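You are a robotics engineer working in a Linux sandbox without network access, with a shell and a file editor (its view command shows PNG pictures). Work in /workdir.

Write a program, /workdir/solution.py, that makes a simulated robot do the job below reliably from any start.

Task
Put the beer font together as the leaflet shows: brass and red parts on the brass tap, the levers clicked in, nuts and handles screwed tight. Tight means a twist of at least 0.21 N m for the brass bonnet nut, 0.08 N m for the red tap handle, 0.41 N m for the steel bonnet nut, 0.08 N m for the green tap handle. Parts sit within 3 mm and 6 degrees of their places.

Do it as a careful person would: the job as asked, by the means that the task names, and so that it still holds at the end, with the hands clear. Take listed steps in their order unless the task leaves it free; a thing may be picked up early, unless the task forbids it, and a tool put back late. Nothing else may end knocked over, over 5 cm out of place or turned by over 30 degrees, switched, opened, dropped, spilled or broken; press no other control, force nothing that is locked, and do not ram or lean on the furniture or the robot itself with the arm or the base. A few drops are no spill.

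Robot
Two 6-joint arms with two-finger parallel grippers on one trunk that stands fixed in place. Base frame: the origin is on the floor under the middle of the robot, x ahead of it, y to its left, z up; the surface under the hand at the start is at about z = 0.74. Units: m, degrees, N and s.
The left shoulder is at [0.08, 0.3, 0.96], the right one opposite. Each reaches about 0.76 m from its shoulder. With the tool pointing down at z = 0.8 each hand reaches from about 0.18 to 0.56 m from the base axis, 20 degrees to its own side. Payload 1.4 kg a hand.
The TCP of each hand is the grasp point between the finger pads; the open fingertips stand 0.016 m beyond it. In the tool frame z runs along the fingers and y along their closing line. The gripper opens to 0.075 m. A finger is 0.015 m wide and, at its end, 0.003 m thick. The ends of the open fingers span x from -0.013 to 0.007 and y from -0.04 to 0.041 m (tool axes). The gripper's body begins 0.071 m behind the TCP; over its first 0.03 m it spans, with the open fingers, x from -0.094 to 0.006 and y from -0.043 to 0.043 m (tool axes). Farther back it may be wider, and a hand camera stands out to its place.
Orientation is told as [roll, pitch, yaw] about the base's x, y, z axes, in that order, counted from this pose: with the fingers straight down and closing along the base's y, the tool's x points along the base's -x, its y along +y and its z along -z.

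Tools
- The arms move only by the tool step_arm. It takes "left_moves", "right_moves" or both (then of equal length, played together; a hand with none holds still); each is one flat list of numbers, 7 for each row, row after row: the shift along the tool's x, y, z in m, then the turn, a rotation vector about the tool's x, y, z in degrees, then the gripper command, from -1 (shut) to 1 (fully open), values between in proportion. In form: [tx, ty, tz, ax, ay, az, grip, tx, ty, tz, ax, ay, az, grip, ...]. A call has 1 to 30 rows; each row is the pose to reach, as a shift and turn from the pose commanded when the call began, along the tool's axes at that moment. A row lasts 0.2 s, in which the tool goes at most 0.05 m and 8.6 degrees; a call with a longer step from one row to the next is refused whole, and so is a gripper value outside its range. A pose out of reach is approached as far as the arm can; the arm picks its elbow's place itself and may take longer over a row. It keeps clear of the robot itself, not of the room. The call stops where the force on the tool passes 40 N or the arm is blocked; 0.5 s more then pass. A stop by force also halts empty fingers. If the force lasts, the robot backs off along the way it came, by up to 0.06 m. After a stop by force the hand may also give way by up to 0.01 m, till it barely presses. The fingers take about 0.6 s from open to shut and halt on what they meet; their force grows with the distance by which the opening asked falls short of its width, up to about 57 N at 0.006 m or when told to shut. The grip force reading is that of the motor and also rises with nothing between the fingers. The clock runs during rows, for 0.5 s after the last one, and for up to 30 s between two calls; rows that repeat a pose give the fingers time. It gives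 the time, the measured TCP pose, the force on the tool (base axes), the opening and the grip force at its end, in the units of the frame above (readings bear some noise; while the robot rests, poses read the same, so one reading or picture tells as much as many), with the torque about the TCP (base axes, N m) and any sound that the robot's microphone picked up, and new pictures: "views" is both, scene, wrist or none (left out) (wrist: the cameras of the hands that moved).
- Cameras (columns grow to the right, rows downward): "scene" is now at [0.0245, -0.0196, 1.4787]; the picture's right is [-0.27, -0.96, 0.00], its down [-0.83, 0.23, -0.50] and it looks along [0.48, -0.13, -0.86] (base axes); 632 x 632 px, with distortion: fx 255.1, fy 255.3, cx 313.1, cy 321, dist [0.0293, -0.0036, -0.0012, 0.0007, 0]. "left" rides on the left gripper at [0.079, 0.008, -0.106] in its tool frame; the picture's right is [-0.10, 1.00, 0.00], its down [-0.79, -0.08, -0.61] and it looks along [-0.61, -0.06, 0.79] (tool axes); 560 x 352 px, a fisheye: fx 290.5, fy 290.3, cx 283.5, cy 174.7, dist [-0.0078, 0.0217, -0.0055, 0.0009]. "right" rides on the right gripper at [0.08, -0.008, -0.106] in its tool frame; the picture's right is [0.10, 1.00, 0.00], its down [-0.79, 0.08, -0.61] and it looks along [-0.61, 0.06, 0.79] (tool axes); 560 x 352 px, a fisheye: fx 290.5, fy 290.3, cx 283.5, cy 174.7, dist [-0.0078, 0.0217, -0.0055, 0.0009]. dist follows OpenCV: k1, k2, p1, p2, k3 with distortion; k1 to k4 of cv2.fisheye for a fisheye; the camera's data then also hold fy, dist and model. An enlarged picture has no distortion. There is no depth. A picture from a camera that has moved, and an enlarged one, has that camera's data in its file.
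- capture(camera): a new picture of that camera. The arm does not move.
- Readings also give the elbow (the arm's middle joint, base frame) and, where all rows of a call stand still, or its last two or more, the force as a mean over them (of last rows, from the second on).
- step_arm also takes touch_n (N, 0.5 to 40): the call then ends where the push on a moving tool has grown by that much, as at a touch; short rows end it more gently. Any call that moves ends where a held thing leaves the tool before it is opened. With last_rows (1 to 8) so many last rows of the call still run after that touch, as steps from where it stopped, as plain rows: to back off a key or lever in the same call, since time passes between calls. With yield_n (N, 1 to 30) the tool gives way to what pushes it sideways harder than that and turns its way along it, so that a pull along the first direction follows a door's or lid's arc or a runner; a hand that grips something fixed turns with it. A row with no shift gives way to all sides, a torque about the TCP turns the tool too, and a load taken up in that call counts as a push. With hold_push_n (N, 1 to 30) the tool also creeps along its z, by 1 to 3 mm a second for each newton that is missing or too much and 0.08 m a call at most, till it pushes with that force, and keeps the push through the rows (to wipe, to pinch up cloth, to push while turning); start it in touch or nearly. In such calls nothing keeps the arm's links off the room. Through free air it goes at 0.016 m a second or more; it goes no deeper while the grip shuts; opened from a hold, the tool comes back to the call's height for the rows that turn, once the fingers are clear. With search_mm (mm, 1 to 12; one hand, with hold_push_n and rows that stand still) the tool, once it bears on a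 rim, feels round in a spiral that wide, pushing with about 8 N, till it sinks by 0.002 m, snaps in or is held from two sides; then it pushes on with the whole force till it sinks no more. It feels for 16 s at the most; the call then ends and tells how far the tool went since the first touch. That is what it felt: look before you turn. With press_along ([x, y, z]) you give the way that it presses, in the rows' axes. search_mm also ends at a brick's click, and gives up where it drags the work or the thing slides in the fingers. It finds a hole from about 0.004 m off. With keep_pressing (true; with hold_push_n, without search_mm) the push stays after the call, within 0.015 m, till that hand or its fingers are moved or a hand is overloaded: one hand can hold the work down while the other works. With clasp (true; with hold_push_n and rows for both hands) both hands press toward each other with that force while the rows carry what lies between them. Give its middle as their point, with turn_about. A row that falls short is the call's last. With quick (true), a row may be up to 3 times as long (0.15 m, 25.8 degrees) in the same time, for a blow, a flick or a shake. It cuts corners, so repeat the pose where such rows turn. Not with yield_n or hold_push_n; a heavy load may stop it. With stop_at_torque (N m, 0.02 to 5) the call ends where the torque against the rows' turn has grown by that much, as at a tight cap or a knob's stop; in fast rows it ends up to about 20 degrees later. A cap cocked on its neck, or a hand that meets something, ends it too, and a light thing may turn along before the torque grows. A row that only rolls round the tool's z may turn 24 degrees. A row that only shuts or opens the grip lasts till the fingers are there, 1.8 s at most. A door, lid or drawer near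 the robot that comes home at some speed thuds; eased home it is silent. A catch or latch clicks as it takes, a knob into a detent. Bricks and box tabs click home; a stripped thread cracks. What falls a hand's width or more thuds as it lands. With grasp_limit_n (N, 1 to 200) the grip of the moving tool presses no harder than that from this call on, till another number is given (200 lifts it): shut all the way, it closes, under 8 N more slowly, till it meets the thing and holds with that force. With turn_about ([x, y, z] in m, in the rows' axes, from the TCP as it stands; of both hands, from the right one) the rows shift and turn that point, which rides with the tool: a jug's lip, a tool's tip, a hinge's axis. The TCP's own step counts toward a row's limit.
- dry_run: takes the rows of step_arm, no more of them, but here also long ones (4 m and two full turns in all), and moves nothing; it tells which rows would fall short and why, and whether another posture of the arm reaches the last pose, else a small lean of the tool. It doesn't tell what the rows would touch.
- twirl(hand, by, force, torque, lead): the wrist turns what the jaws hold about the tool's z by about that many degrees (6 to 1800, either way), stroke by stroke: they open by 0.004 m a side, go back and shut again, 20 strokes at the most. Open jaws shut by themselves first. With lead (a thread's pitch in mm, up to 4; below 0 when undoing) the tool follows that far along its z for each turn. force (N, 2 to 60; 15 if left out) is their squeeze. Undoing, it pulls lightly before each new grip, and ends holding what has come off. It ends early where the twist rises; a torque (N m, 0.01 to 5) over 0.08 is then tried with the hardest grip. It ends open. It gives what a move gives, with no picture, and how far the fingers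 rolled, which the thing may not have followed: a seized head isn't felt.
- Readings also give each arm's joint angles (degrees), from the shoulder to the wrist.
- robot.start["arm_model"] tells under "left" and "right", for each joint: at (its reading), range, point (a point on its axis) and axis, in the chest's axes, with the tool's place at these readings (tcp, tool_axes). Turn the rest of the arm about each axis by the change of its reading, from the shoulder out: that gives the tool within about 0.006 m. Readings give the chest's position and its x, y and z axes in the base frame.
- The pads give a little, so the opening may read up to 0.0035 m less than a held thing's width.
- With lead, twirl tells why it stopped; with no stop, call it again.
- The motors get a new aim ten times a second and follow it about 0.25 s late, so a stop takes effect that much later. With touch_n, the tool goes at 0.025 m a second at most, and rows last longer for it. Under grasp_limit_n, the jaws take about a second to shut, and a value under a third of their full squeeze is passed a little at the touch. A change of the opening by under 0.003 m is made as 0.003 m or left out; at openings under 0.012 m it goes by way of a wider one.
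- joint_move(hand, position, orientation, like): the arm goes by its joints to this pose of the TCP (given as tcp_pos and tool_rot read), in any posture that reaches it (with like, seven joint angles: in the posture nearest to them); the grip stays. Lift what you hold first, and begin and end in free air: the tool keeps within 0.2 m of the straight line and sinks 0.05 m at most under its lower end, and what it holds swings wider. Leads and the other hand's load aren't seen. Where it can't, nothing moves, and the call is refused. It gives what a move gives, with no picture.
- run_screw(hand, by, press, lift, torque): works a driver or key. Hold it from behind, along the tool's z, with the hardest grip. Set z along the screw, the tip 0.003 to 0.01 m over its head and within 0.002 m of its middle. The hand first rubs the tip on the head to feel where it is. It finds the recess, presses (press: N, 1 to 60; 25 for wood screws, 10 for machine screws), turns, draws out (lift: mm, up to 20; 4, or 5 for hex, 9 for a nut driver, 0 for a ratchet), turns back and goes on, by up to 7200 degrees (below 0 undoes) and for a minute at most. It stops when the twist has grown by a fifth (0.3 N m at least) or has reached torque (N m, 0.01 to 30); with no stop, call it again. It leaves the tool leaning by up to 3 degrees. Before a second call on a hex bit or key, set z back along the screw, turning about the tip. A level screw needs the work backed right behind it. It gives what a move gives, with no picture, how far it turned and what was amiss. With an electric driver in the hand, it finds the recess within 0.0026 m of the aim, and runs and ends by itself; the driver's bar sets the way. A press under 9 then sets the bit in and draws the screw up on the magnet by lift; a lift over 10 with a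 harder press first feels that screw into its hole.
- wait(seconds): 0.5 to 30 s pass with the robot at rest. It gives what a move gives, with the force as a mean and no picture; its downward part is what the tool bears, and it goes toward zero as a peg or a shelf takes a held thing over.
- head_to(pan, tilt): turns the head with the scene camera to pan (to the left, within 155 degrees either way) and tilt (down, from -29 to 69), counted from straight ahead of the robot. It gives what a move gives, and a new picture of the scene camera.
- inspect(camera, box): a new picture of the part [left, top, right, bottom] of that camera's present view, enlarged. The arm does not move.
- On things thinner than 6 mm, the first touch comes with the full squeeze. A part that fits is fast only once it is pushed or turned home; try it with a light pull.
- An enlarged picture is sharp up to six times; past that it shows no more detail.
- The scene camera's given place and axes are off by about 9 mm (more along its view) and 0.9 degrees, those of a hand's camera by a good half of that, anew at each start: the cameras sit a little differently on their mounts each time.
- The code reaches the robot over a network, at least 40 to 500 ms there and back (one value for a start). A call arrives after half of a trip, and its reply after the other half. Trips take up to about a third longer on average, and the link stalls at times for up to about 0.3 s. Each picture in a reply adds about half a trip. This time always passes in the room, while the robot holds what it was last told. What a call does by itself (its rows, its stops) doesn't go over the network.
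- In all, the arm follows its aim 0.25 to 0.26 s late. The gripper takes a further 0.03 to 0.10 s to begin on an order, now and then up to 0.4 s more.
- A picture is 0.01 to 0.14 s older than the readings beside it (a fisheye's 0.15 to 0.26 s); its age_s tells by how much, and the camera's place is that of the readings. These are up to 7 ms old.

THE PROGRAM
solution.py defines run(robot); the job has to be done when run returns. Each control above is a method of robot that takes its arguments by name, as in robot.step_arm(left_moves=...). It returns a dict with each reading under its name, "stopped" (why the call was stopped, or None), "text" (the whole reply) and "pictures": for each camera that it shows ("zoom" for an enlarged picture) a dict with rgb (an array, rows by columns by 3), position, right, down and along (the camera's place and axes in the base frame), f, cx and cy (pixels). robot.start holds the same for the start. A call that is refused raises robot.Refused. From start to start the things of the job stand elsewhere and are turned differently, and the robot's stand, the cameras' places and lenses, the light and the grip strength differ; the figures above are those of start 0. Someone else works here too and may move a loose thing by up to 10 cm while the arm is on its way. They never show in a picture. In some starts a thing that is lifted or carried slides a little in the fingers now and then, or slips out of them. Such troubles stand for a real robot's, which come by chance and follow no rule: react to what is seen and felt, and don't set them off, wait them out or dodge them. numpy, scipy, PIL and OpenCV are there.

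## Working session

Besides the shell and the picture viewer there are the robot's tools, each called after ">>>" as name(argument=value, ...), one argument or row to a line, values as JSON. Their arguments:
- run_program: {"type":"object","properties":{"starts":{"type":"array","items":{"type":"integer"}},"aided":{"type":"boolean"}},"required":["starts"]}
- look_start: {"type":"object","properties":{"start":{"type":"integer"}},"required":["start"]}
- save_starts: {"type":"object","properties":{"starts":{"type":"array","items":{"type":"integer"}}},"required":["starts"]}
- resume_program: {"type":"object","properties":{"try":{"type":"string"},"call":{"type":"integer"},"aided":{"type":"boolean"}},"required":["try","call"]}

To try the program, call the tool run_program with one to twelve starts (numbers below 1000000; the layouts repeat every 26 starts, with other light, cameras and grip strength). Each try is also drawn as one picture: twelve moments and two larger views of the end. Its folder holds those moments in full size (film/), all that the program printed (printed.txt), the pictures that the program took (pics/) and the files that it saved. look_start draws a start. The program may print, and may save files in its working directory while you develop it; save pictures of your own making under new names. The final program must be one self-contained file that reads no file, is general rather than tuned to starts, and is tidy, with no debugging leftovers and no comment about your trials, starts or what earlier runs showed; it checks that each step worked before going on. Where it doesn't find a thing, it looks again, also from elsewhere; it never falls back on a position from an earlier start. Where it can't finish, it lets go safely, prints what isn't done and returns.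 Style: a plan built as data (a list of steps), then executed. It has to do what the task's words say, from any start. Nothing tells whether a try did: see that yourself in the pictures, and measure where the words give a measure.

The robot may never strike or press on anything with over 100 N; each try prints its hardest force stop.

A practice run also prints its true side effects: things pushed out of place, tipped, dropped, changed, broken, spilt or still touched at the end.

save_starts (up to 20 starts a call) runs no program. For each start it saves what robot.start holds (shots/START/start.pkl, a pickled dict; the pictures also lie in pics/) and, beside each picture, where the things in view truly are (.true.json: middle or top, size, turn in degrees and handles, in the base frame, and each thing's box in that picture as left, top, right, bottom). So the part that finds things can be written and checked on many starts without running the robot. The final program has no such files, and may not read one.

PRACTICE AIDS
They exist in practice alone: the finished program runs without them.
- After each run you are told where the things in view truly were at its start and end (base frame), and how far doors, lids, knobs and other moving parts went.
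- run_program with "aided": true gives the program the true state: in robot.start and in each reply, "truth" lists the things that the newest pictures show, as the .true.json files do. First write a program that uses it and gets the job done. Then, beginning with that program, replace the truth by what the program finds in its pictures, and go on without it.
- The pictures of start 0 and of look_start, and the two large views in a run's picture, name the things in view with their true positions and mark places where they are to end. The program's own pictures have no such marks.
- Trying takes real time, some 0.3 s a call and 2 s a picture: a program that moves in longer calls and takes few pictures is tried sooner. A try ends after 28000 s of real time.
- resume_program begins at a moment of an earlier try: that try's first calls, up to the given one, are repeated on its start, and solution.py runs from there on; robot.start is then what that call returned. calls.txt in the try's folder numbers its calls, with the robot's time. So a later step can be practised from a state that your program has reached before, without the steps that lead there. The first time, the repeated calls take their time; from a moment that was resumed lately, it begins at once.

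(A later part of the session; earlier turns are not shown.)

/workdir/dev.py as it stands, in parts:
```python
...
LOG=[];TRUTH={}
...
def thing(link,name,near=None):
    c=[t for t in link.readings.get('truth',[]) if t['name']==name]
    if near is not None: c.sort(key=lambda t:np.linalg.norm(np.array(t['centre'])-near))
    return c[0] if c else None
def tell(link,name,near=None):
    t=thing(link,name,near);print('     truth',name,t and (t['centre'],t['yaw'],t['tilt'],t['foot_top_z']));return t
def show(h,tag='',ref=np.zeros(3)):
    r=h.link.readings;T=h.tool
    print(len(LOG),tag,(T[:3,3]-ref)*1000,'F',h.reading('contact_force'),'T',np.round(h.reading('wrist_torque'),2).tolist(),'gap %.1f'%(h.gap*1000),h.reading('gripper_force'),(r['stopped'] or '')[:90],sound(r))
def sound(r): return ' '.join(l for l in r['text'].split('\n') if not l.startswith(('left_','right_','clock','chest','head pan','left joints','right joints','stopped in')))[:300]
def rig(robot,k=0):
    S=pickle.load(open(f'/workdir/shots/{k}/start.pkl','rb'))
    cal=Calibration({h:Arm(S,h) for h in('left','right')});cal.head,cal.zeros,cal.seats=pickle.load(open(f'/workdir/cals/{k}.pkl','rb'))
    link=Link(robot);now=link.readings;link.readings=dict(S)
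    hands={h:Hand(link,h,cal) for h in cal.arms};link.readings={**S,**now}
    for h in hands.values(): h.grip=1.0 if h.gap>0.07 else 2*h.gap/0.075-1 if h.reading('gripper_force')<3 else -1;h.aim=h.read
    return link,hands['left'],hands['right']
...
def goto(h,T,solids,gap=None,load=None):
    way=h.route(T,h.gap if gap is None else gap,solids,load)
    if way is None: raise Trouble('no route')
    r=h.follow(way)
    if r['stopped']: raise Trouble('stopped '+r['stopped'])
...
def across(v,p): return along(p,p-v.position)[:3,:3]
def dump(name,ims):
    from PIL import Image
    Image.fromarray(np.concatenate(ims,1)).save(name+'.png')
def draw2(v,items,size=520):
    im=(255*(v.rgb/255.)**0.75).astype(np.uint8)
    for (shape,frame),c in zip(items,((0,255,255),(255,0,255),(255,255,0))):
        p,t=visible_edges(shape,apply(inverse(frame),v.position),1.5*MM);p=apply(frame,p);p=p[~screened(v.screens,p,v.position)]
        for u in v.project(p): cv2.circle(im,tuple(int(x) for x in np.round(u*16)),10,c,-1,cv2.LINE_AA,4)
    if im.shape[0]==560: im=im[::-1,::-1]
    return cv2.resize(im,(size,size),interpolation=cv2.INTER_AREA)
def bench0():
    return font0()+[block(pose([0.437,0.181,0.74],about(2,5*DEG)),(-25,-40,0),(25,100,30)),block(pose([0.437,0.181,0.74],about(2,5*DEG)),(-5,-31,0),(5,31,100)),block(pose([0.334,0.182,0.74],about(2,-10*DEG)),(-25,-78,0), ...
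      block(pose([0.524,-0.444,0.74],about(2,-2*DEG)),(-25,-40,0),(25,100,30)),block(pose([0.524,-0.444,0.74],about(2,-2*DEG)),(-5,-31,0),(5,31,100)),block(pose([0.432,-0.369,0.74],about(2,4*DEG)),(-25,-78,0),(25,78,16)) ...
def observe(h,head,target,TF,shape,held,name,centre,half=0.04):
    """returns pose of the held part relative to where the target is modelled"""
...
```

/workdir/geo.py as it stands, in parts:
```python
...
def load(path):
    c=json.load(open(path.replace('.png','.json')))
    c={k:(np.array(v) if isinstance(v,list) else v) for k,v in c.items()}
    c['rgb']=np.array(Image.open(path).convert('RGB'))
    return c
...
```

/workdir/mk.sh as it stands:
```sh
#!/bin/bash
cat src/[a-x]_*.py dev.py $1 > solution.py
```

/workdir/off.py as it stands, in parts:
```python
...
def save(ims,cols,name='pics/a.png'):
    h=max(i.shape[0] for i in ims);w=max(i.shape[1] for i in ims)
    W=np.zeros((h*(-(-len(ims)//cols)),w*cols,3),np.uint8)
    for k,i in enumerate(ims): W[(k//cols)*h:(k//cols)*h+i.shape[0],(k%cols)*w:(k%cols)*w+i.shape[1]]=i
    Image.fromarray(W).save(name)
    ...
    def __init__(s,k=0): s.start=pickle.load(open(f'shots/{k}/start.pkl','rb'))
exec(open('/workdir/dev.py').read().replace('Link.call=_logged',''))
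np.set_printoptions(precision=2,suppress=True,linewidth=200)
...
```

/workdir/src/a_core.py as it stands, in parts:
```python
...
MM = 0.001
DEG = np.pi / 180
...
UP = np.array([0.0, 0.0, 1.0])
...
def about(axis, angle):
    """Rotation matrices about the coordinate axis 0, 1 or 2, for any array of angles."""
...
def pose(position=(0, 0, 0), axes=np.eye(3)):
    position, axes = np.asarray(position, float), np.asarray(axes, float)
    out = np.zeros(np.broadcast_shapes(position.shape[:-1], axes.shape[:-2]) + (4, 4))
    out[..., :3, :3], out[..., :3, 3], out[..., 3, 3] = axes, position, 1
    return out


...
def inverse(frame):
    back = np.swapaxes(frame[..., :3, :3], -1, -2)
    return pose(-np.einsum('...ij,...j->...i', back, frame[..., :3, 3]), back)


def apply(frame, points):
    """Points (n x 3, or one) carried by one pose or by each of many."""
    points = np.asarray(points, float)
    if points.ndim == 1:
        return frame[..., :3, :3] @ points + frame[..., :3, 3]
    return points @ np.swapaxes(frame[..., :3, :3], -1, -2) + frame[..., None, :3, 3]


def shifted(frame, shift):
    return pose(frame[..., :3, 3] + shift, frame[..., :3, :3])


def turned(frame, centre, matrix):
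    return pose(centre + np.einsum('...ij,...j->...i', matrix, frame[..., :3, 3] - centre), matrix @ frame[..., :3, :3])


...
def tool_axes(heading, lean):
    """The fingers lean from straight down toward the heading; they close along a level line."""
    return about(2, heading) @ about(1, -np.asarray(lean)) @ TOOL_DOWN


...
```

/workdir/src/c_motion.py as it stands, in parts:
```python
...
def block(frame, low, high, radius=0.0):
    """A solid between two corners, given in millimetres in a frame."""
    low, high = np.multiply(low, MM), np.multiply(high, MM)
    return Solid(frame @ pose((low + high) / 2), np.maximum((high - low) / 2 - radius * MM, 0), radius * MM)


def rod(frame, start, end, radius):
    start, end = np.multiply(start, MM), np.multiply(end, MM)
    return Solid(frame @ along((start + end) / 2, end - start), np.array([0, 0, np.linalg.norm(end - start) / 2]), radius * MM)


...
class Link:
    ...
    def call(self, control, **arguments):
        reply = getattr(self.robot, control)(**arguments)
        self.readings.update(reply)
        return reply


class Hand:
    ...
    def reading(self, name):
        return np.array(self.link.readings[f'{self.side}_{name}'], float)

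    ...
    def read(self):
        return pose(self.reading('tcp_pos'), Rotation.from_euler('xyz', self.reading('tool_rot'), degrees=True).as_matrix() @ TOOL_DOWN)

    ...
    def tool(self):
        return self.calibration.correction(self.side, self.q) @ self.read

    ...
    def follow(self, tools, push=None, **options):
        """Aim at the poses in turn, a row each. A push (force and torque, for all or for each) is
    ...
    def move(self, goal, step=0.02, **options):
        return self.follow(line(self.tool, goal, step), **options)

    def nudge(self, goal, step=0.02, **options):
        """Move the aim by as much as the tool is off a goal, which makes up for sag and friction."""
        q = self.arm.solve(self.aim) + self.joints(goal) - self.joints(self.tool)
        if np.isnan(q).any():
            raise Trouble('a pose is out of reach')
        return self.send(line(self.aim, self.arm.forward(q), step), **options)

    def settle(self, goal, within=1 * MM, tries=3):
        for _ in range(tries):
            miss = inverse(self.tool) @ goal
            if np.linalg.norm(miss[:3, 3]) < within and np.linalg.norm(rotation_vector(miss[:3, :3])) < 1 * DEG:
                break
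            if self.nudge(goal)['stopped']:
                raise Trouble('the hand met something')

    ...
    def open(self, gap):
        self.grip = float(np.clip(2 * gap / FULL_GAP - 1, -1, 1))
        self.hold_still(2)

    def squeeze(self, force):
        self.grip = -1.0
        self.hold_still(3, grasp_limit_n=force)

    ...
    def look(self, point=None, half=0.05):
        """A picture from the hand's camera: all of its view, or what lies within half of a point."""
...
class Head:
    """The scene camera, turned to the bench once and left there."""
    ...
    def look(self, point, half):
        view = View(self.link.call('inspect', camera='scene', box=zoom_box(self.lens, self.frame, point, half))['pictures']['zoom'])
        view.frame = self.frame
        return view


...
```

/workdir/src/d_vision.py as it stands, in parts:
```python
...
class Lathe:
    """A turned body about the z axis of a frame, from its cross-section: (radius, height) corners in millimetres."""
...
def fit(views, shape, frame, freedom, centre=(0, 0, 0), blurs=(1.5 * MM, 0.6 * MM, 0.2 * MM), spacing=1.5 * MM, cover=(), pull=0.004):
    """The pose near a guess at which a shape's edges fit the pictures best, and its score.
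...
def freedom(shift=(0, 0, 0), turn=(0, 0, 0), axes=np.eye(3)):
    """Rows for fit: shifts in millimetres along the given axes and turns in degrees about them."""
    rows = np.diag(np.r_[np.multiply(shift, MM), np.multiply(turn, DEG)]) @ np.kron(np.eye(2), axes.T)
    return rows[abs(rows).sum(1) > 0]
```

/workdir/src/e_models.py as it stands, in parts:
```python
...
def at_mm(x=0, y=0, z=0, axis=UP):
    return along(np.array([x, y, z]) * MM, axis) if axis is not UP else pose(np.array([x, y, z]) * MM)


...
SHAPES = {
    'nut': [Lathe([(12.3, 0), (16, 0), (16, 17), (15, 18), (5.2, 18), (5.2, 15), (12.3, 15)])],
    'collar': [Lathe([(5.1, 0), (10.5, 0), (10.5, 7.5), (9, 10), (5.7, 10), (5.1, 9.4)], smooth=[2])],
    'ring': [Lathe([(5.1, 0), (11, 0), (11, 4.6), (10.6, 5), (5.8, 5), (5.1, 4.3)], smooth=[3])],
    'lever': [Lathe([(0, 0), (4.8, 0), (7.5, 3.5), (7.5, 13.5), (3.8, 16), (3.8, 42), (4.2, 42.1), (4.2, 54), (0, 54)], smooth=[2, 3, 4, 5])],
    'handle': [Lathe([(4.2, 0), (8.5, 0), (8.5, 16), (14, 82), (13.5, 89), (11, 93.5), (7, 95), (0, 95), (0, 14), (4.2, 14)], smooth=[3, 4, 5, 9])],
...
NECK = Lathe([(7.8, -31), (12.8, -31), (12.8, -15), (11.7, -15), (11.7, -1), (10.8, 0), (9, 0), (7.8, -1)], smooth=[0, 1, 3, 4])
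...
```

```bash
cd /workdir; sed -i 's/^STIFFNESS = .*/STIFFNESS = np.array([200, 300, 350, 14, 14, 20])/' src/c_motion.py
cat >> dev.py <<'E'
CORNER=np.array([6,0,16])*MM
def gtool(point,heading,lean):
    A=tool_axes(heading*DEG,lean*DEG);return pose(np.asarray(point)-A@CORNER,A)
N0=pose([0.485,-0.143,0.98]);LEV=Lathe(SHAPES['lever'][0].corners/MM,at_mm(z=-18),[2,3,4,5])
def pick_up(h,S,kind,P,heading,lean,low,width,force=20,look_heading=None):
    sh=SHAPES[kind];h.open(width+0.02)
    T=gtool(P[:3,3]+[0,0,0.045],heading if look_heading is None else look_heading,0);goto(h,T,S);h.link.call('wait',seconds=0.5)
    v=h.look(P[:3,3],0.04);P1,s=fit([v],sh,P,freedom((4,4,0)),blurs=(2*MM,0.8*MM,0.25*MM));print('top look',(P1-P)[:3,3]*1000,'%.2f'%s);P=P1;im=[draw2(v,[(sh,P)])]
    G=gtool(P[:3,3]+[0,0,low],heading,lean);goto(h,shifted(G,UP*0.025),S);h.settle(shifted(G,UP*0.025));h.link.call('wait',seconds=0.5)
    v=h.look(P[:3,3],0.04);P1,s=fit([v],sh,P,freedom((2,2,1),axes=across(v,P[:3,3])));print('side look',(P1-P)[:3,3]*1000,'%.2f'%s);P=P1;im+=[draw2(v,[(sh,P)])]
    G=gtool(P[:3,3]+[0,0,low],heading,lean);h.move(G,0.008);h.settle(G,0.6*MM);show(h,'down',G[:3,3]);h.squeeze(force);show(h,'grip',G[:3,3])
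    held=inverse(h.tool)@P;held[1,3]=0
    h.move(shifted(h.tool,UP*0.04),0.008);show(h,'up',G[:3,3])
    P=h.tool@held;v=h.look(P[:3,3],0.03);P1,s=fit([v],sh,P,freedom((2,0.7,2),(1,3,0),axes=h.tool[:3,:3]));print('held look',(P1-P)[:3,3]*1000,P1[:3,2]/DEG,'%.2f'%s);im+=[draw2(v,[(sh,P1)])]
    dump('pick_'+kind,im);return held
E
cat > e8.py <<'E'
def main(robot):
    link,L,R=rig(robot);S=bench0();h=R;head=Head(link,L.calibration)
    h.move(h.tool@pose([0,0,-0.03]))
    S.append(rod(N0,(0,0,0),(0,0,34),5))
    held=pick_up(h,S,'ring',pose([0.432,-0.364,0.765]),0,40,-0.003,0.022,12);tell(link,'white bearing ring',[.42,-.37,.8])
    pickle.dump(held,open('held.pkl','wb'));print(np.round(held,4).tolist())
    T=pose(N0[:3,3]+[0,0,0.036+0.008],about(2,45*DEG))@inverse(held)
    goto(h,shifted(T,UP*0.015),S);h.settle(T);show(h,'over',N0[:3,3]);link.call('wait',seconds=0.5)
    for k in range(2):
        P=observe(h,head,[NECK,LEV],N0,SHAPES['ring'],held,f'obs{k}',(0,0,0.0025),0.045);tell(link,'white bearing ring',N0[:3,3])
        h.nudge(shifted(h.tool,N0[:3,3]+[0,0,0.039]-P[:3,3]));show(h,'moved',N0[:3,3])
    tell(link,'steel tap lever');T=h.tool
    for dz in(8,16,24,30):
        h.nudge(shifted(T,-UP*dz*MM),0.003);show(h,'down %d'%dz,T[:3,3])
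    P=observe(h,head,[NECK,LEV],N0,SHAPES['ring'],held,'obs2',(0,0,0.0025),0.045);tell(link,'white bearing ring',N0[:3,3])
    h.open(0.04);h.move(h.tool@pose([0,0,-0.03]));h.look();tell(link,'white bearing ring',N0[:3,3])
E
./mk.sh e8.py
```

```text
(no output)
```

>>> resume_program(
  try="014_start0",
  call=54,
  aided=true,
)

```text
start 0: the program ran to its end; ended at 104 s after 37 calls; force stops 1, the hardest at 41 N; side effects: none; picture: runs/015_start0/film.png
truly, at the start (base frame, m): white bearing ring middle [0.328, 0.184, 0.767], turned 79.0 degrees; brass collar middle [0.313, 0.025, 0.745], turned 40.0 degrees; red beer badge middle [0.432, 0.171, 0.797], turned -86.0 degrees; white bearing ring middle [0.42, -0.368, 0.767], turned 93.0 degrees; steel collar middle [0.272, -0.469, 0.745], turned -36.0 degrees; green beer badge middle [0.509, -0.449, 0.797], turned -93.0 degrees; brass tap lever middle [0.538, 0.062, 0.746], turned 10.0 degrees; brass bonnet nut middle [0.346, 0.3, 0.749], turned -43.0 degrees; red tap handle middle [0.535, 0.22, 0.752], turned 13.0 degrees; steel tap lever middle [0.326, -0.475, 0.746], turned -112.0 degrees; steel bonnet nut middle [0.305, -0.027, 0.749], turned -13.0 degrees; green tap handle middle [0.355, -0.199, 0.752], turned -176.0 degrees; steel parts holder middle [0.42, -0.373, 0.757], turned -87.0 degrees; red badge holder middle [0.43, 0.2, 0.755], turned -86.0 degrees; brass parts holder middle [0.327, 0.179, 0.757], turned -101.0 degrees; green badge holder middle [0.511, -0.419, 0.755], turned -93.0 degrees
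truly, at the end (base frame, m): white bearing ring middle [0.328, 0.184, 0.767], turned 79.0 degrees; brass collar middle [0.313, 0.025, 0.745], turned 40.0 degrees; red beer badge middle [0.432, 0.171, 0.797], turned -86.0 degrees; white bearing ring middle [0.478, -0.152, 0.978], turned 138.0 degrees; steel collar middle [0.272, -0.469, 0.745], turned -36.0 degrees; green beer badge middle [0.509, -0.449, 0.797], turned -93.0 degrees; brass tap lever middle [0.538, 0.062, 0.746], turned 10.0 degrees; brass bonnet nut middle [0.346, 0.3, 0.749], turned -43.0 degrees; red tap handle middle [0.535, 0.22, 0.752], turned 13.0 degrees; steel tap lever middle [0.478, -0.152, 0.985], turned -125.0 degrees; steel bonnet nut middle [0.305, -0.027, 0.749], turned -13.0 degrees; green tap handle middle [0.355, -0.199, 0.752], turned -176.0 degrees; folded teal t-shirt middle [0.207, 0.601, 0.79], turned -90.0 degrees; folded teal t-shirt middle [0.206, 0.596, 0.77], turned -89.0 degrees; folded teal t-shirt middle [0.211, 0.602, 0.75], turned -91.0 degrees; steel parts holder middle [0.42, -0.373, 0.757], turned -87.0 degrees
top look [ 1.4 -0.7  0. ] 0.66
side look [0.1 2.1 1.2] 0.60
14 down [ 1.4 -0.5  0.7] F [-0.9 -0.3 -0.5] T [-0.01, 0.03, 0.0] gap 41.5 0.0  stops so far: 3, the hardest at 41 N
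15 grip [ 1.6 -0.5  1. ] F [ 0.6 -0.3 -0.4] T [-0.01, 0.04, 0.02] gap 21.1 13.9  stops so far: 3, the hardest at 41 N
16 up [ 1.  -1.  39.5] F [-0.1 -0.8 -0.2] T [-0.02, -0.02, 0.01] gap 21.1 14.0  stops so far: 3, the hardest at 41 N
held look [ 1.4 -0.  -0.7] [-1.5  0.5 57.3] 0.63
     truth white bearing ring ([0.419, -0.368, 0.806], 93.0, 0, [0.803, 0.808])
[[-0.7627, 0.0014, -0.6467, 0.0061], [0.0039, 1.0, -0.0024, 0.0], [0.6467, -0.0044, -0.7627, 0.0134], [0.0, 0.0, 0.0, 1.0]]
21 over [-1.7 -3.4 59.1] F [-0.8  0.6 -0.5] T [-0.01, -0.02, 0.01] gap 21.1 14.0  stops so far: 3, the hardest at 41 N
obs0 hand shift [-2.6  3.7  1.4] head shift [ 0.2  2.7 -0.7] scores 0.42 0.63 0.39 part [-1.9 -0.5 45.4] axis deg [4.7 9.6 0. ]
     truth white bearing ring ([0.475, -0.151, 1.026], 138.0, 1, [1.023, 1.028])
25 moved [-1.2 -2.9 54.5] F [-0.6 -0.6  1.1] T [-0.04, -0.02, -0.01] gap 21.1 14.0  stops so far: 3, the hardest at 41 N
obs1 hand shift [-2.3  3.6  1.7] head shift [ 0.   2.6 -0.7] scores 0.42 0.66 0.32 part [-2.9  1.1 39.4] axis deg [12.3 12.4  0. ]
     truth white bearing ring ([0.475, -0.151, 1.021], 138.0, 1, [1.019, 1.024])
28 moved [ 1.7 -4.9 52.5] F [-0.1  0.   0.8] T [-0.04, 0.05, -0.03] gap 21.1 13.7  stops so far: 3, the hardest at 41 N
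     truth steel tap lever ([0.478, -0.152, 0.985], -125.0, 0, [0.958, 1.012])
29 down 8 [ 0.7 -0.9 -9.2] F [1.7 1.  1.2] T [0.0, -0.01, 0.01] gap 21.1 13.5  stops so far: 3, the hardest at 41 N
30 down 16 [ -0.1   0.6 -16. ] F [1.2 0.1 1.2] T [-0.03, 0.01, -0.01] gap 21.1 13.7  stops so far: 3, the hardest at 41 N
31 down 24 [ -0.5  -0.1 -23.9] F [0.  0.2 0.5] T [-0.02, 0.03, -0.03] gap 21.1 13.9  stops so far: 3, the hardest at 41 N
32 down 30 [ -0.2   0.6 -27.9] F [0.2 0.5 0.6] T [0.0, -0.01, 0.01] gap 21.1 14.0  stops so far: 3, the hardest at 41 N
obs2 hand shift [-2.6  3.4  2. ] head shift [ 0.2  2.7 -0.6] scores 0.37 0.56 0.37 part [-3.4  0.7 17.2] axis deg [6.2 3.4 0. ]
     truth white bearing ring ([0.478, -0.152, 0.991], 138.0, 1, [0.988, 0.994])
     truth white bearing ring ([0.478, -0.152, 0.978], 138.0, 0, [0.976, 0.981])
```

```bash
cd /workdir/runs/015_start0; python3 -c "
from PIL import Image
import numpy as np
a=Image.open('pick_ring.png').resize((1170,390));W=Image.new('RGB',(1170,390+585));W.paste(a,(0,0));W.paste(Image.open('obs1.png').resize((1170,585)),(0,390));W.save('/workdir/pics/a.png')"; tail -3 calls.txt
```

```text
89 102.7 s step_arm
90 103.7 s step_arm
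91 103.8 s capture
```

View /workdir/pics/a.png

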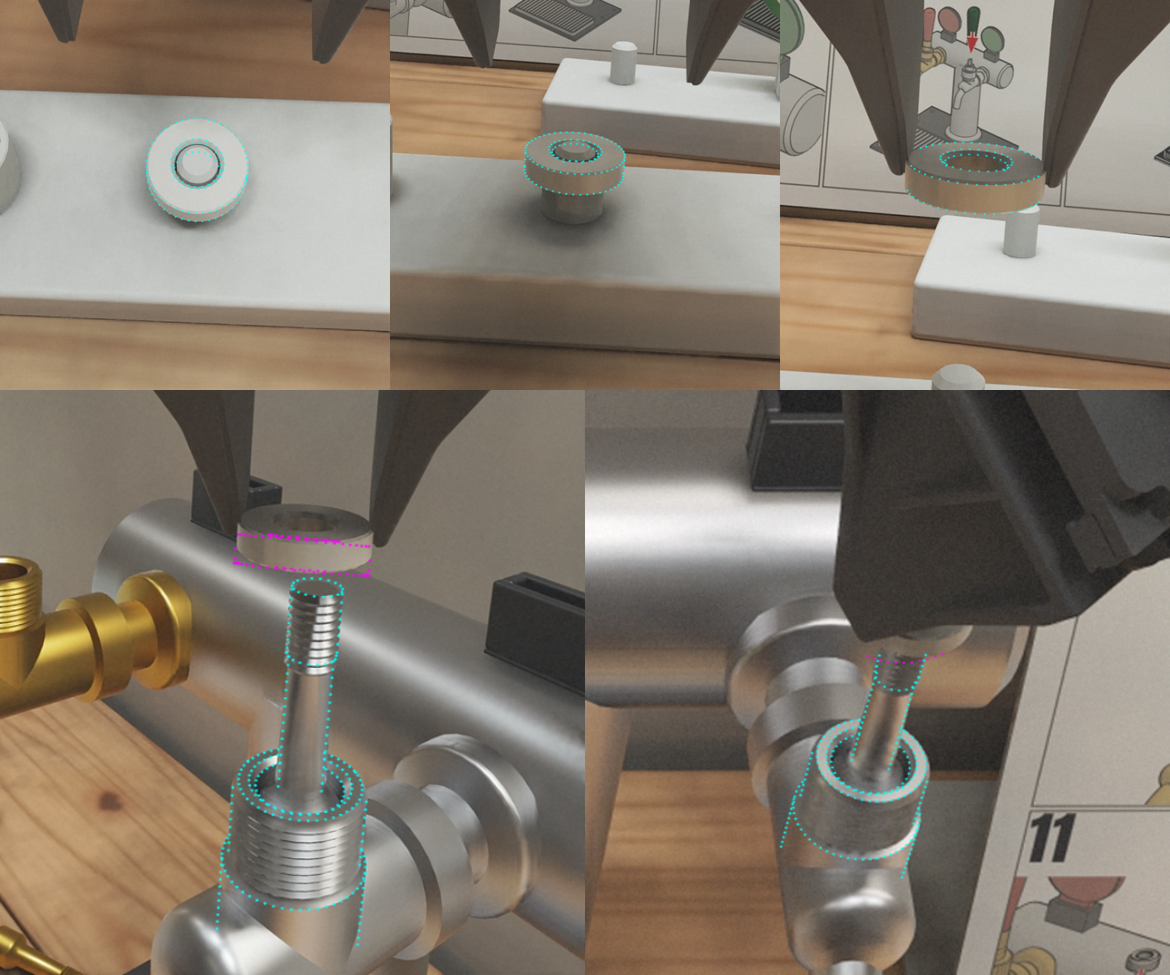

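```bash
cd /workdir; cat >> dev.py <<'E'
def body0(): return [block(pose(),(-200,-450,700),(195,450,880))]+[rod(pose(),(60,y,880),(60,y,980),60) for y in(300,-300)]
def observe1(h,target,TF,shape,held,name,centre,half=0.045):
    mid=(TF[:3,3]+apply(h.tool@held,centre))/2;a=h.look(mid,half)
    F,s=fit([a],target,TF,freedom((4,4,0),axes=across(a,TF[:3,3])),blurs=(2*MM,0.8*MM,0.25*MM),pull=0.002)
    F,s=fit([a],target,F,freedom((.5,.5,3),axes=across(a,TF[:3,3])),blurs=(0.4*MM,0.15*MM),pull=0.001)
    P=h.tool@held;P,s2=fit([a],shape,P,freedom((1,1,1.5),axes=across(a,P[:3,3])),centre,blurs=(0.8*MM,0.3*MM,0.15*MM),pull=0.002)
    print(name,'target',(F-TF)[:3,3]*1000,'in hand',(P-h.tool@held)[:3,3]*1000,'scores %.2f %.2f'%(s,s2),'rel',(P-F)[:3,3]*1000)
    dump(name,[draw2(a,[(target,F),(shape,P)])]);return F,P
RING=Lathe(SHAPES['ring'][0].corners/MM,at_mm(),[3])
def tt(link,name):
    t=thing(link,name);return t and '%s yaw %s tilt %s z %s'%(t['centre'],t['yaw'],t['tilt'],t['foot_top_z'])
E
cat > e8.py <<'E'
def main(robot):
    link,L,R=rig(robot);S=bench0()+body0();h=R
    h.move(h.tool@pose([0,0,-0.03]))
    S.append(rod(N0,(0,0,0),(0,0,34),5))
    held=pick_up(h,S,'nut',pose([0.314,-0.027,0.74]),70,42,0.003,0.032,30,look_heading=70);print(tt(link,'steel bonnet nut'))
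    print(np.round(held,4).tolist())
    T=pose(N0[:3,3]+[0,0,0.036+0.006],about(2,-25*DEG))@inverse(held)
    goto(h,shifted(T,UP*0.015),S);h.settle(T);show(h,'over',N0[:3,3]);link.call('wait',seconds=0.5)
    for k in range(2):
        F,P=observe1(h,[NECK,LEV,RING],N0,SHAPES['nut'],held,f'obs{k}',(0,0,0.009));print(tt(link,'steel bonnet nut'))
        h.nudge(shifted(h.tool,F[:3,3]+[0,0,0.039-0.013*k]-P[:3,3]));show(h,'moved',N0[:3,3]);link.call('wait',seconds=0.5)
    T=h.tool
    for dz in(8,16,24,30,34):
        h.move(shifted(T,-UP*dz*MM),0.003);show(h,'down %d'%dz,T[:3,3]);print(tt(link,'steel bonnet nut'))
    F,P=observe1(h,[NECK],N0,SHAPES['nut'],held,'obs2',(0,0,0.009));print(tt(link,'steel bonnet nut'))
E
sed -i "s/'stopped in')))/'stopped in','stops so far')))/" dev.py; ./mk.sh e8.py
```

```text
(no output)
```

>>> resume_program(
  try="015_start0",
  call=91,
  aided=true,
)

```text
start 0: the program ran to its end; ended at 144 s after 33 calls; force stops 0; side effects: bf steel lever is still touched; picture: runs/016_start0/film.png
truly, at the start (base frame, m): white bearing ring middle [0.328, 0.184, 0.767], turned 79.0 degrees; brass collar middle [0.313, 0.025, 0.745], turned 40.0 degrees; red beer badge middle [0.432, 0.171, 0.797], turned -86.0 degrees; white bearing ring middle [0.42, -0.368, 0.767], turned 93.0 degrees; steel collar middle [0.272, -0.469, 0.745], turned -36.0 degrees; green beer badge middle [0.509, -0.449, 0.797], turned -93.0 degrees; brass tap lever middle [0.538, 0.062, 0.746], turned 10.0 degrees; brass bonnet nut middle [0.346, 0.3, 0.749], turned -43.0 degrees; red tap handle middle [0.535, 0.22, 0.752], turned 13.0 degrees; steel tap lever middle [0.326, -0.475, 0.746], turned -112.0 degrees; steel bonnet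 nut middle [0.305, -0.027, 0.749], turned -13.0 degrees; green tap handle middle [0.355, -0.199, 0.752], turned -176.0 degrees; steel parts holder middle [0.42, -0.373, 0.757], turned -87.0 degrees; red badge holder middle [0.43, 0.2, 0.755], turned -86.0 degrees; brass parts holder middle [0.327, 0.179, 0.757], turned -101.0 degrees; green badge holder middle [0.511, -0.419, 0.755], turned -93.0 degrees
truly, at the end (base frame, m): white bearing ring middle [0.328, 0.184, 0.767], turned 79.0 degrees; brass collar middle [0.313, 0.025, 0.745], turned 40.0 degrees; red beer badge middle [0.432, 0.171, 0.797], turned -86.0 degrees; white bearing ring middle [0.478, -0.152, 0.978], turned 138.0 degrees; steel collar middle [0.272, -0.469, 0.745], turned -36.0 degrees; green beer badge middle [0.509, -0.449, 0.797], turned -93.0 degrees; brass tap lever middle [0.538, 0.062, 0.746], turned 10.0 degrees; brass bonnet nut middle [0.346, 0.3, 0.749], turned -43.0 degrees; red tap handle middle [0.535, 0.22, 0.752], turned 13.0 degrees; steel tap lever middle [0.478, -0.152, 0.985], turned -125.0 degrees; steel bonnet nut middle [0.325, -0.081, 0.749], turned -7.0 degrees; green tap handle middle [0.355, -0.199, 0.752], turned -176.0 degrees; folded teal t-shirt middle [0.207, 0.601, 0.79], turned -90.0 degrees; folded teal t-shirt middle [0.206, 0.596, 0.77], turned -89.0 degrees; folded teal t-shirt middle [0.211, 0.602, 0.75], turned -91.0 degrees; steel parts holder middle [0.42, -0.373, 0.757], turned -87.0 degrees
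top look [10.4 -6.2  0. ] 0.06
side look [ 3.7 -1.1  0.6] 0.10
13 down [-0.2 -0.8 -0.3] F [ 0.2 -0.7  0.2] T [0.01, 0.03, -0.02] gap 52.1 0.0  
14 grip [-0.  -1.2 -0.8] F [-0.9 -0.5  0.2] T [0.0, 0.01, 0.01] gap 0.2 0.0  
15 up [-3.2 -2.1 39.2] F [ 0.1 -0.3 -1.2] T [0.01, -0.03, -0.01] gap 0.2 0.0  
held look [ 2.3  3.8 -0.3] [ 3.6  9.2 56.4] 0.17
[0.325, -0.081, 0.749] yaw -7.0 tilt 0 z [0.74, 0.758]
[[-0.258, -0.6988, -0.6671, 0.0066], [-0.9387, 0.3449, 0.0018, 0.0], [0.2288, 0.6267, -0.745, 0.0184], [0.0, 0.0, 0.0, 1.0]]
20 over [-5.3 -5.2 58.8] F [ 0.1 -0.7 -0.4] T [0.03, 0.06, -0.01] gap 0.2 0.1  
obs0 target [ 2.4 -4.  -1.2] in hand [-1.6  0.8  0.2] scores 0.43 0.17 rel [-4.1  4.8 42.2]
[0.325, -0.081, 0.749] yaw -7.0 tilt 0 z [0.74, 0.758]
23 moved [ -0.9 -11.7  57.1] F [-1.5 -0.6 -0.4] T [-0.02, 0.03, -0.03] gap 0.2 0.1  
obs1 target [ 2.9 -5.5 -1.6] in hand [-5.   2.2  1.9] scores 0.44 0.19 rel [-3.5  1.1 42.6]
[0.325, -0.081, 0.749] yaw -7.0 tilt 0 z [0.74, 0.758]
26 moved [  3.3 -10.2  46.1] F [-2.5 -1.1  6.4] T [-0.02, 0.04, 0.0] gap 0.2 0.1  
28 down 8 [ 0.6  1.6 -0.5] F [-3.7 -2.1 10.4] T [-0.01, 0.04, 0.03] gap 0.2 1.0  
[0.325, -0.081, 0.749] yaw -7.0 tilt 0 z [0.74, 0.758]
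29 down 16 [ 5.9  2.2 -7.7] F [ 1.3 -0.5  5.1] T [0.01, 0.01, -0.04] gap 0.2 0.1  
[0.325, -0.081, 0.749] yaw -7.0 tilt 0 z [0.74, 0.758]
30 down 24 [  5.9  -0.2 -19.6] F [ 0.5 -1.3  1.6] T [0.02, -0.04, -0.01] gap 0.0 0.0  
[0.325, -0.081, 0.749] yaw -7.0 tilt 0 z [0.74, 0.758]
31 down 30 [  5.7  -1.1 -25. ] F [ 1.2 -0.9  1.9] T [0.06, 0.0, -0.01] gap 0.0 0.1  
[0.325, -0.081, 0.749] yaw -7.0 tilt 0 z [0.74, 0.758]
32 down 34 [  6.5  -0.9 -28.7] F [ 0.4 -1.4  0.7] T [0.04, 0.01, -0.03] gap 0.0 0.0  
[0.325, -0.081, 0.749] yaw -7.0 tilt 0 z [0.74, 0.758]
obs2 target [ 0.  -4.2 -1.7] in hand [-0.5  0.1  2.9] scores 0.28 0.15 rel [15.2 -1.6  4. ]
[0.325, -0.081, 0.749] yaw -7.0 tilt 0 z [0.74, 0.758]
```

```bash
cd /workdir; python3 - <<'E'
import pickle
for d in pickle.load(open('runs/016_start0/log.pkl','rb'))[:8]:
    print(d['n'],d['call'],d['clock'],d['right_tcp_pos'],[t['centre'] for t in d.get('truth',[]) if t['name']=='steel bonnet nut'])
E
python3 - <<'E'
import re
s=open('/workdir/e8.py').read()
s=s.replace("    held=pick_up(h,S,'nut',pose([0.314,-0.027,0.74]),70,42","""    goto(h,gtool([0.314,-0.027,0.785],70,0),S);h.look();c=thing(link,'steel bonnet nut')['centre'];print(c)
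    held=pick_up(h,S,'nut',pose([c[0]+0.009,c[1]+0.001,0.74]),50,42""").replace("look_heading=70","look_heading=50").replace("about(2,-25*DEG)","about(2,-5*DEG)")
open('/workdir/e8.py','w').write(s)
s=open('/workdir/dev.py').read()
s=s.replace("h.squeeze(force);show(h,'grip',G[:3,3])\n","h.squeeze(force);show(h,'grip',G[:3,3]);assert h.gap>0.005\n")
open('/workdir/dev.py','w').write(s)
E
./mk.sh e8.py
```

```text
1 step_arm 104.9 [0.4505, -0.1815, 1.0449] [[0.305, -0.027, 0.749]]
2 step_arm 105.9 [0.4508, -0.181, 1.0458] [[0.305, -0.027, 0.749]]
3 step_arm 109.5 [0.3076, -0.0337, 0.8059] [[0.319, -0.067, 0.749]]
4 wait 110.6 [0.3075, -0.0339, 0.8058] [[0.325, -0.081, 0.749]]
5 inspect 110.6 [0.3075, -0.0339, 0.8058] [[0.325, -0.081, 0.749]]
6 step_arm 112.8 [0.3133, -0.0489, 0.7791] [[0.325, -0.081, 0.749]]
7 step_arm 113.7 [0.3168, -0.0488, 0.7791] [[0.325, -0.081, 0.749]]
8 wait 114.8 [0.3168, -0.0488, 0.779] [[0.325, -0.081, 0.749]]
```

>>> resume_program(
  try="015_start0",
  call=91,
  aided=true,
)

```text
start 0: the program ran to its end; ended at 146 s after 37 calls; force stops 0; side effects: bf steel nut is still touched; picture: runs/017_start0/film.png
truly, at the start (base frame, m): white bearing ring middle [0.328, 0.184, 0.767], turned 79.0 degrees; brass collar middle [0.313, 0.025, 0.745], turned 40.0 degrees; red beer badge middle [0.432, 0.171, 0.797], turned -86.0 degrees; white bearing ring middle [0.42, -0.368, 0.767], turned 93.0 degrees; steel collar middle [0.272, -0.469, 0.745], turned -36.0 degrees; green beer badge middle [0.509, -0.449, 0.797], turned -93.0 degrees; brass tap lever middle [0.538, 0.062, 0.746], turned 10.0 degrees; brass bonnet nut middle [0.346, 0.3, 0.749], turned -43.0 degrees; red tap handle middle [0.535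, 0.22, 0.752], turned 13.0 degrees; steel tap lever middle [0.326, -0.475, 0.746], turned -112.0 degrees; steel bonnet nut middle [0.305, -0.027, 0.749], turned -13.0 degrees; green tap handle middle [0.355, -0.199, 0.752], turned -176.0 degrees; steel parts holder middle [0.42, -0.373, 0.757], turned -87.0 degrees; red badge holder middle [0.43, 0.2, 0.755], turned -86.0 degrees; brass parts holder middle [0.327, 0.179, 0.757], turned -101.0 degrees; green badge holder middle [0.511, -0.419, 0.755], turned -93.0 degrees
truly, at the end (base frame, m): white bearing ring middle [0.328, 0.184, 0.767], turned 79.0 degrees; brass collar middle [0.313, 0.025, 0.745], turned 40.0 degrees; red beer badge middle [0.432, 0.171, 0.797], turned -86.0 degrees; steel collar middle [0.272, -0.469, 0.745], turned -36.0 degrees; green beer badge middle [0.509, -0.449, 0.797], turned -93.0 degrees; brass tap lever middle [0.538, 0.062, 0.746], turned 10.0 degrees; brass bonnet nut middle [0.346, 0.3, 0.749], turned -43.0 degrees; red tap handle middle [0.535, 0.22, 0.752], turned 13.0 degrees; steel tap lever middle [0.478, -0.152, 0.985], turned -125.0 degrees; steel bonnet nut middle [0.478, -0.152, 0.981], turned -12.0 degrees; green tap handle middle [0.355, -0.199, 0.752], turned -176.0 degrees; folded teal t-shirt middle [0.207, 0.601, 0.79], turned -90.0 degrees; folded teal t-shirt middle [0.206, 0.596, 0.77], turned -89.0 degrees; folded teal t-shirt middle [0.211, 0.602, 0.75], turned -91.0 degrees; steel parts holder middle [0.42, -0.373, 0.757], turned -87.0 degrees; leaflet middle [0.624, -0.435, 0.888], turned -90.0 degrees
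[0.322, -0.074, 0.749]
top look [ 2.  -1.1  0. ] 0.61
side look [-1.1 -2.1  2.6] 0.56
17 down [0.3 0.7 0.1] F [-0.7 -0.3 -0.6] T [0.02, -0.03, 0.02] gap 52.1 0.1  
18 grip [1.3 1.1 0.7] F [0.  0.3 0.3] T [0.0, -0.01, -0.03] gap 31.2 27.5  
19 up [-1.9 -1.  40.4] F [-0.7  0.2 -1.6] T [0.06, -0.01, -0.05] gap 31.2 28.0  
held look [ 0.6  0.7 -0.1] [-0.1 -0.7 57.3] 0.77
[0.321, -0.083, 0.789] yaw -7.0 tilt 1 z [0.78, 0.798]
[[-0.4783, -0.5665, -0.6711, 0.0098], [-0.7645, 0.6447, 0.0007, 0.0], [0.4322, 0.5133, -0.7414, 0.0176], [0.0, 0.0, 0.0, 1.0]]
24 over [-2.  -3.2 60.5] F [ 1.5 -0.1 -0.3] T [0.0, -0.01, 0.02] gap 31.2 27.7  
obs0 target [ 2.2 -3.4 -1. ] in hand [-0.2 -0.3 -0.1] scores 0.43 0.61 rel [-1.3  3.2 41.8]
[0.476, -0.15, 1.028] yaw -12.0 tilt 0 z [1.019, 1.037]
27 moved [-1.4 -6.9 59.1] F [ 0.5  0.4 -0.6] T [0.01, 0.02, -0.02] gap 31.2 26.9  
obs1 target [ 2.8 -5.4 -1.2] in hand [-0.  -0.1 -0.1] scores 0.43 0.60 rel [-1.   1.4 40.5]
[0.476, -0.152, 1.026] yaw -12.0 tilt 0 z [1.017, 1.036]
30 moved [-0.1 -7.5 43.2] F [ 1.1 -1.2 -0.3] T [-0.03, 0.05, -0.01] gap 31.2 27.6  
32 down 8 [-0.   0.1 -5.8] F [0.4 0.4 0.4] T [0.03, 0.03, 0.04] gap 31.2 26.9  
[0.477, -0.153, 1.005] yaw -12.0 tilt 0 z [0.996, 1.014]
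33 down 16 [ -0.2   0.4 -13.7] F [0.9 1.2 0.3] T [0.0, 0.06, 0.0] gap 31.2 27.4  
[0.477, -0.153, 0.997] yaw -12.0 tilt 0 z [0.988, 1.006]
34 down 24 [ -0.3   0.8 -22.1] F [ 1.4  0.9 -0.2] T [0.0, 0.0, 0.0] gap 31.2 28.1  
[0.477, -0.153, 0.989] yaw -12.0 tilt 0 z [0.98, 0.998]
35 down 30 [  0.    0.4 -27.6] F [0.9 0.7 0.1] T [0.03, 0.0, 0.0] gap 31.2 27.5  
[0.478, -0.152, 0.983] yaw -12.0 tilt 0 z [0.974, 0.993]
36 down 34 [  0.4   1.  -30.1] F [-1.5 -1.   6.9] T [-0.09, 0.05, -0.05] gap 31.2 27.8  
[0.478, -0.152, 0.981] yaw -12.0 tilt 0 z [0.972, 0.99]
obs2 target [7.6 1.6 4.6] in hand [ 0.8  0.7 -0.5] scores 0.18 0.51 rel [ -3.3  -4.1 -11.6]
[0.478, -0.152, 0.981] yaw -12.0 tilt 0 z [0.972, 0.99]
```

```bash
cd /workdir; cat >> dev.py <<'E'
def arc(T,c,angle,step=8):
    n=int(np.ceil(abs(angle)/step));return turned(T,np.asarray(c),about(2,np.linspace(0,angle*DEG,n+1)[1:]))
def heading(T): return np.degrees(np.arctan2(-T[0,1],T[1,1]))
def twist(h,c):
    F,M=h.reading('contact_force'),h.reading('wrist_torque');return (M+np.cross(h.tool[:3,3]-c,F))[2]
E
cat > e8.py <<'E'
def main(robot):
    link,L,R=rig(robot);h=R
    c=apply(h.tool,[0.0098,0,0.0176]);T=shifted(h.tool,UP*0.001);print(c,heading(T))
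    h.squeeze(30)
    for k in range(8):
        way=arc(T,c,-35-heading(T));r=h.follow(way,push=[0,0,-3 if k<2 else 0,0,0,0]);show(h,'turned %.0f tw %.2f'%(heading(h.tool),twist(h,c)),way[-1][:3,3]);print('   ',tt(link,'steel bonnet nut'))
        if r['stopped']: break
        h.follow(way[-1:]);h.open(0.044);way=arc(way[-1],c,100);h.follow(way);T=way[-1];h.squeeze(30);show(h,'grip',T[:3,3]);print('   ',tt(link,'steel bonnet nut'))
E
./mk.sh e8.py; tail -1 runs/017_start0/calls.txt
```

```text
128 145.5 s inspect
```

>>> resume_program(
  try="017_start0",
  call=128,
  aided=true,
)

```text
start 0: the program ran to its end; ended at 230 s after 41 calls; force stops 0; side effects: bf steel nut is still touched; picture: runs/018_start0/film.png
truly, at the start (base frame, m): white bearing ring middle [0.328, 0.184, 0.767], turned 79.0 degrees; brass collar middle [0.313, 0.025, 0.745], turned 40.0 degrees; red beer badge middle [0.432, 0.171, 0.797], turned -86.0 degrees; white bearing ring middle [0.42, -0.368, 0.767], turned 93.0 degrees; steel collar middle [0.272, -0.469, 0.745], turned -36.0 degrees; green beer badge middle [0.509, -0.449, 0.797], turned -93.0 degrees; brass tap lever middle [0.538, 0.062, 0.746], turned 10.0 degrees; brass bonnet nut middle [0.346, 0.3, 0.749], turned -43.0 degrees; red tap handle middle [0.535, 0.22, 0.752], turned 13.0 degrees; steel tap lever middle [0.326, -0.475, 0.746], turned -112.0 degrees; steel bonnet nut middle [0.305, -0.027, 0.749], turned -13.0 degrees; green tap handle middle [0.355, -0.199, 0.752], turned -176.0 degrees; steel parts holder middle [0.42, -0.373, 0.757], turned -87.0 degrees; red badge holder middle [0.43, 0.2, 0.755], turned -86.0 degrees; brass parts holder middle [0.327, 0.179, 0.757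], turned -101.0 degrees; green badge holder middle [0.511, -0.419, 0.755], turned -93.0 degrees
truly, at the end (base frame, m): white bearing ring middle [0.328, 0.184, 0.767], turned 79.0 degrees; brass collar middle [0.313, 0.025, 0.745], turned 40.0 degrees; red beer badge middle [0.432, 0.171, 0.797], turned -86.0 degrees; steel collar middle [0.272, -0.469, 0.745], turned -36.0 degrees; green beer badge middle [0.509, -0.449, 0.797], turned -93.0 degrees; brass tap lever middle [0.538, 0.062, 0.746], turned 10.0 degrees; brass bonnet nut middle [0.346, 0.3, 0.749], turned -43.0 degrees; red tap handle middle [0.535, 0.22, 0.752], turned 13.0 degrees; steel tap lever middle [0.478, -0.152, 0.985], turned -125.0 degrees; steel bonnet nut middle [0.478, -0.152, 0.978], turned -72.0 degrees; green tap handle middle [0.355, -0.199, 0.752], turned -176.0 degrees; folded teal t-shirt middle [0.207, 0.601, 0.79], turned -90.0 degrees; folded teal t-shirt middle [0.206, 0.596, 0.77], turned -89.0 degrees; folded teal t-shirt middle [0.211, 0.602, 0.75], turned -91.0 degrees; steel parts holder middle [0.42, -0.373, 0.757], turned -87.0 degrees; leaflet middle [0.624, -0.435, 0.888], turned -90.0 degrees
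[ 0.5 -0.1  1. ] 45.1995335270643
2 turned -35 tw 0.03 [ 0.   0.3 -1.5] F [-1.4 -0.8  5.6] T [0.07, 0.06, 0.02] gap 31.2 27.2  
    [0.478, -0.152, 0.981] yaw -92.0 tilt 0 z [0.972, 0.99]
6 grip [-0.9 -2.3 -5.4] F [2.5 0.4 0.8] T [0.0, 0.03, -0.02] gap 31.2 27.6  
    [0.478, -0.152, 0.981] yaw -92.0 tilt 0 z [0.972, 0.99]
7 turned -35 tw 0.04 [-1.6  2.4 -6. ] F [ 0.  -1.2  0.8] T [0.14, -0.23, 0.03] gap 31.2 27.4  
    [0.478, -0.152, 0.981] yaw 168.0 tilt 0 z [0.972, 0.99]
11 grip [-0.1 -0.7 -3.9] F [ 2.5 -0.3  2.3] T [-0.03, 0.3, 0.03] gap 30.7 27.9  
    [0.478, -0.152, 0.981] yaw 167.0 tilt 0 z [0.972, 0.99]
12 turned -35 tw 0.04 [-0.5  1.7 -4.1] F [-1.7 -2.   0.5] T [0.24, 0.05, 0.02] gap 30.7 28.6  
    [0.478, -0.152, 0.98] yaw 68.0 tilt 0 z [0.971, 0.989]
16 grip [-0.4 -1.9 -3.8] F [0.6 0.1 1.8] T [-0.04, -0.05, 0.01] gap 31.4 28.3  
    [0.478, -0.152, 0.98] yaw 67.0 tilt 0 z [0.971, 0.989]
17 turned -35 tw 0.06 [-1.3  2.1 -4.2] F [-1.5 -1.6 -0.2] T [0.31, -0.09, 0.04] gap 31.4 28.3  
    [0.478, -0.152, 0.98] yaw -32.0 tilt 0 z [0.971, 0.989]
21 grip [-0.5 -0.2 -3.2] F [ 0.3 -0.4  2.1] T [0.04, 0.1, 0.02] gap 31.2 26.2  
    [0.478, -0.152, 0.98] yaw -32.0 tilt 0 z [0.971, 0.989]
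22 turned -35 tw 0.07 [-0.5  1.3 -3.4] F [-2.7 -1.2 -0.3] T [0.11, -0.18, 0.05] gap 31.2 26.5  
    [0.478, -0.152, 0.979] yaw -132.0 tilt 0 z [0.97, 0.988]
26 grip [-0.8 -2.  -4.3] F [ 1.2 -0.3  2.4] T [-0.03, 0.27, 0.04] gap 30.7 27.5  
    [0.478, -0.152, 0.979] yaw -132.0 tilt 0 z [0.97, 0.988]
27 turned -35 tw 0.04 [-1.5  2.3 -4.2] F [-1.9 -0.5  0.3] T [0.12, -0.2, 0.03] gap 30.7 27.9  
    [0.478, -0.152, 0.979] yaw 129.0 tilt 0 z [0.97, 0.988]
31 grip [ 0.  -1.9 -4.1] F [-0.1  1.7 -0.5] T [-0.07, -0.22, -0.03] gap 31.4 27.8  
    [0.478, -0.152, 0.979] yaw 128.0 tilt 0 z [0.97, 0.988]
32 turned -35 tw 0.03 [-0.6  1.6 -3.9] F [-0.9  0.9  1.9] T [0.36, -0.09, 0.03] gap 31.4 28.0  
    [0.478, -0.152, 0.979] yaw 29.0 tilt 0 z [0.97, 0.988]
36 grip [-0.3 -1.4 -5.2] F [1.  0.4 0.6] T [-0.03, 0.03, -0.01] gap 31.2 27.0  
    [0.478, -0.152, 0.979] yaw 28.0 tilt 0 z [0.97, 0.988]
37 turned -35 tw -0.01 [-0.8  1.9 -4.8] F [ 0.9 -0.6  0.3] T [0.22, -0.12, -0.01] gap 31.2 27.5  
    [0.478, -0.152, 0.978] yaw -72.0 tilt 0 z [0.969, 0.987]
41 grip [-0.4 -2.6 -3.6] F [-1.2  1.1 -0.8] T [-0.05, -0.05, -0.04] gap 30.5 28.0  
    [0.478, -0.152, 0.978] yaw -72.0 tilt 0 z [0.969, 0.987]
```

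```bash
cd /workdir; cat > e8.py <<'E'
def main(robot):
    link,L,R=rig(robot);h=R
    c=apply(h.tool,[0.0098,0,0.0176]);T=shifted(h.tool,UP*0.002);print(c*1000,heading(T))
    h.squeeze(30)
    for k in range(12):
        way=arc(T,c,-35-heading(T),6);r=h.follow(way,stop_at_torque=0.2);print(len(LOG),'turned %.0f tw %.2f'%(heading(h.tool),twist(h,c)),tt(link,'steel bonnet nut'),r['stopped'] or '',sound(r))
        if r['stopped']: break
        h.open(0.044);way=arc(way[-1],c,100);h.follow(way);T=way[-1];h.squeeze(30)
    T=turned(T,c,about(2,(heading(h.tool)-heading(T))*DEG))
    h.open(0.044);way=arc(T,c,40-heading(T));h.follow(way);T=way[-1];h.squeeze(60);print(len(LOG),'regrip',h.reading('gripper_force'))
    for k in range(1,16):
        r=h.follow([T]*3,push=[0,0,0,0,0,0]) if k==1 else None
        g=arc(T,c,-3*k)[-1];r=h.follow([g]*3);print(len(LOG),'cmd %d hand %.1f tw %.2f'%(-3*k,heading(h.tool)-heading(T),twist(h,c)),h.reading('contact_force'),tt(link,'steel bonnet nut')[22:],r['stopped'] or '',sound(r))
        if r['stopped']: break
E
./mk.sh e8.py; tail -1 runs/018_start0/calls.txt
```

```text
169 230.1 s step_arm
```

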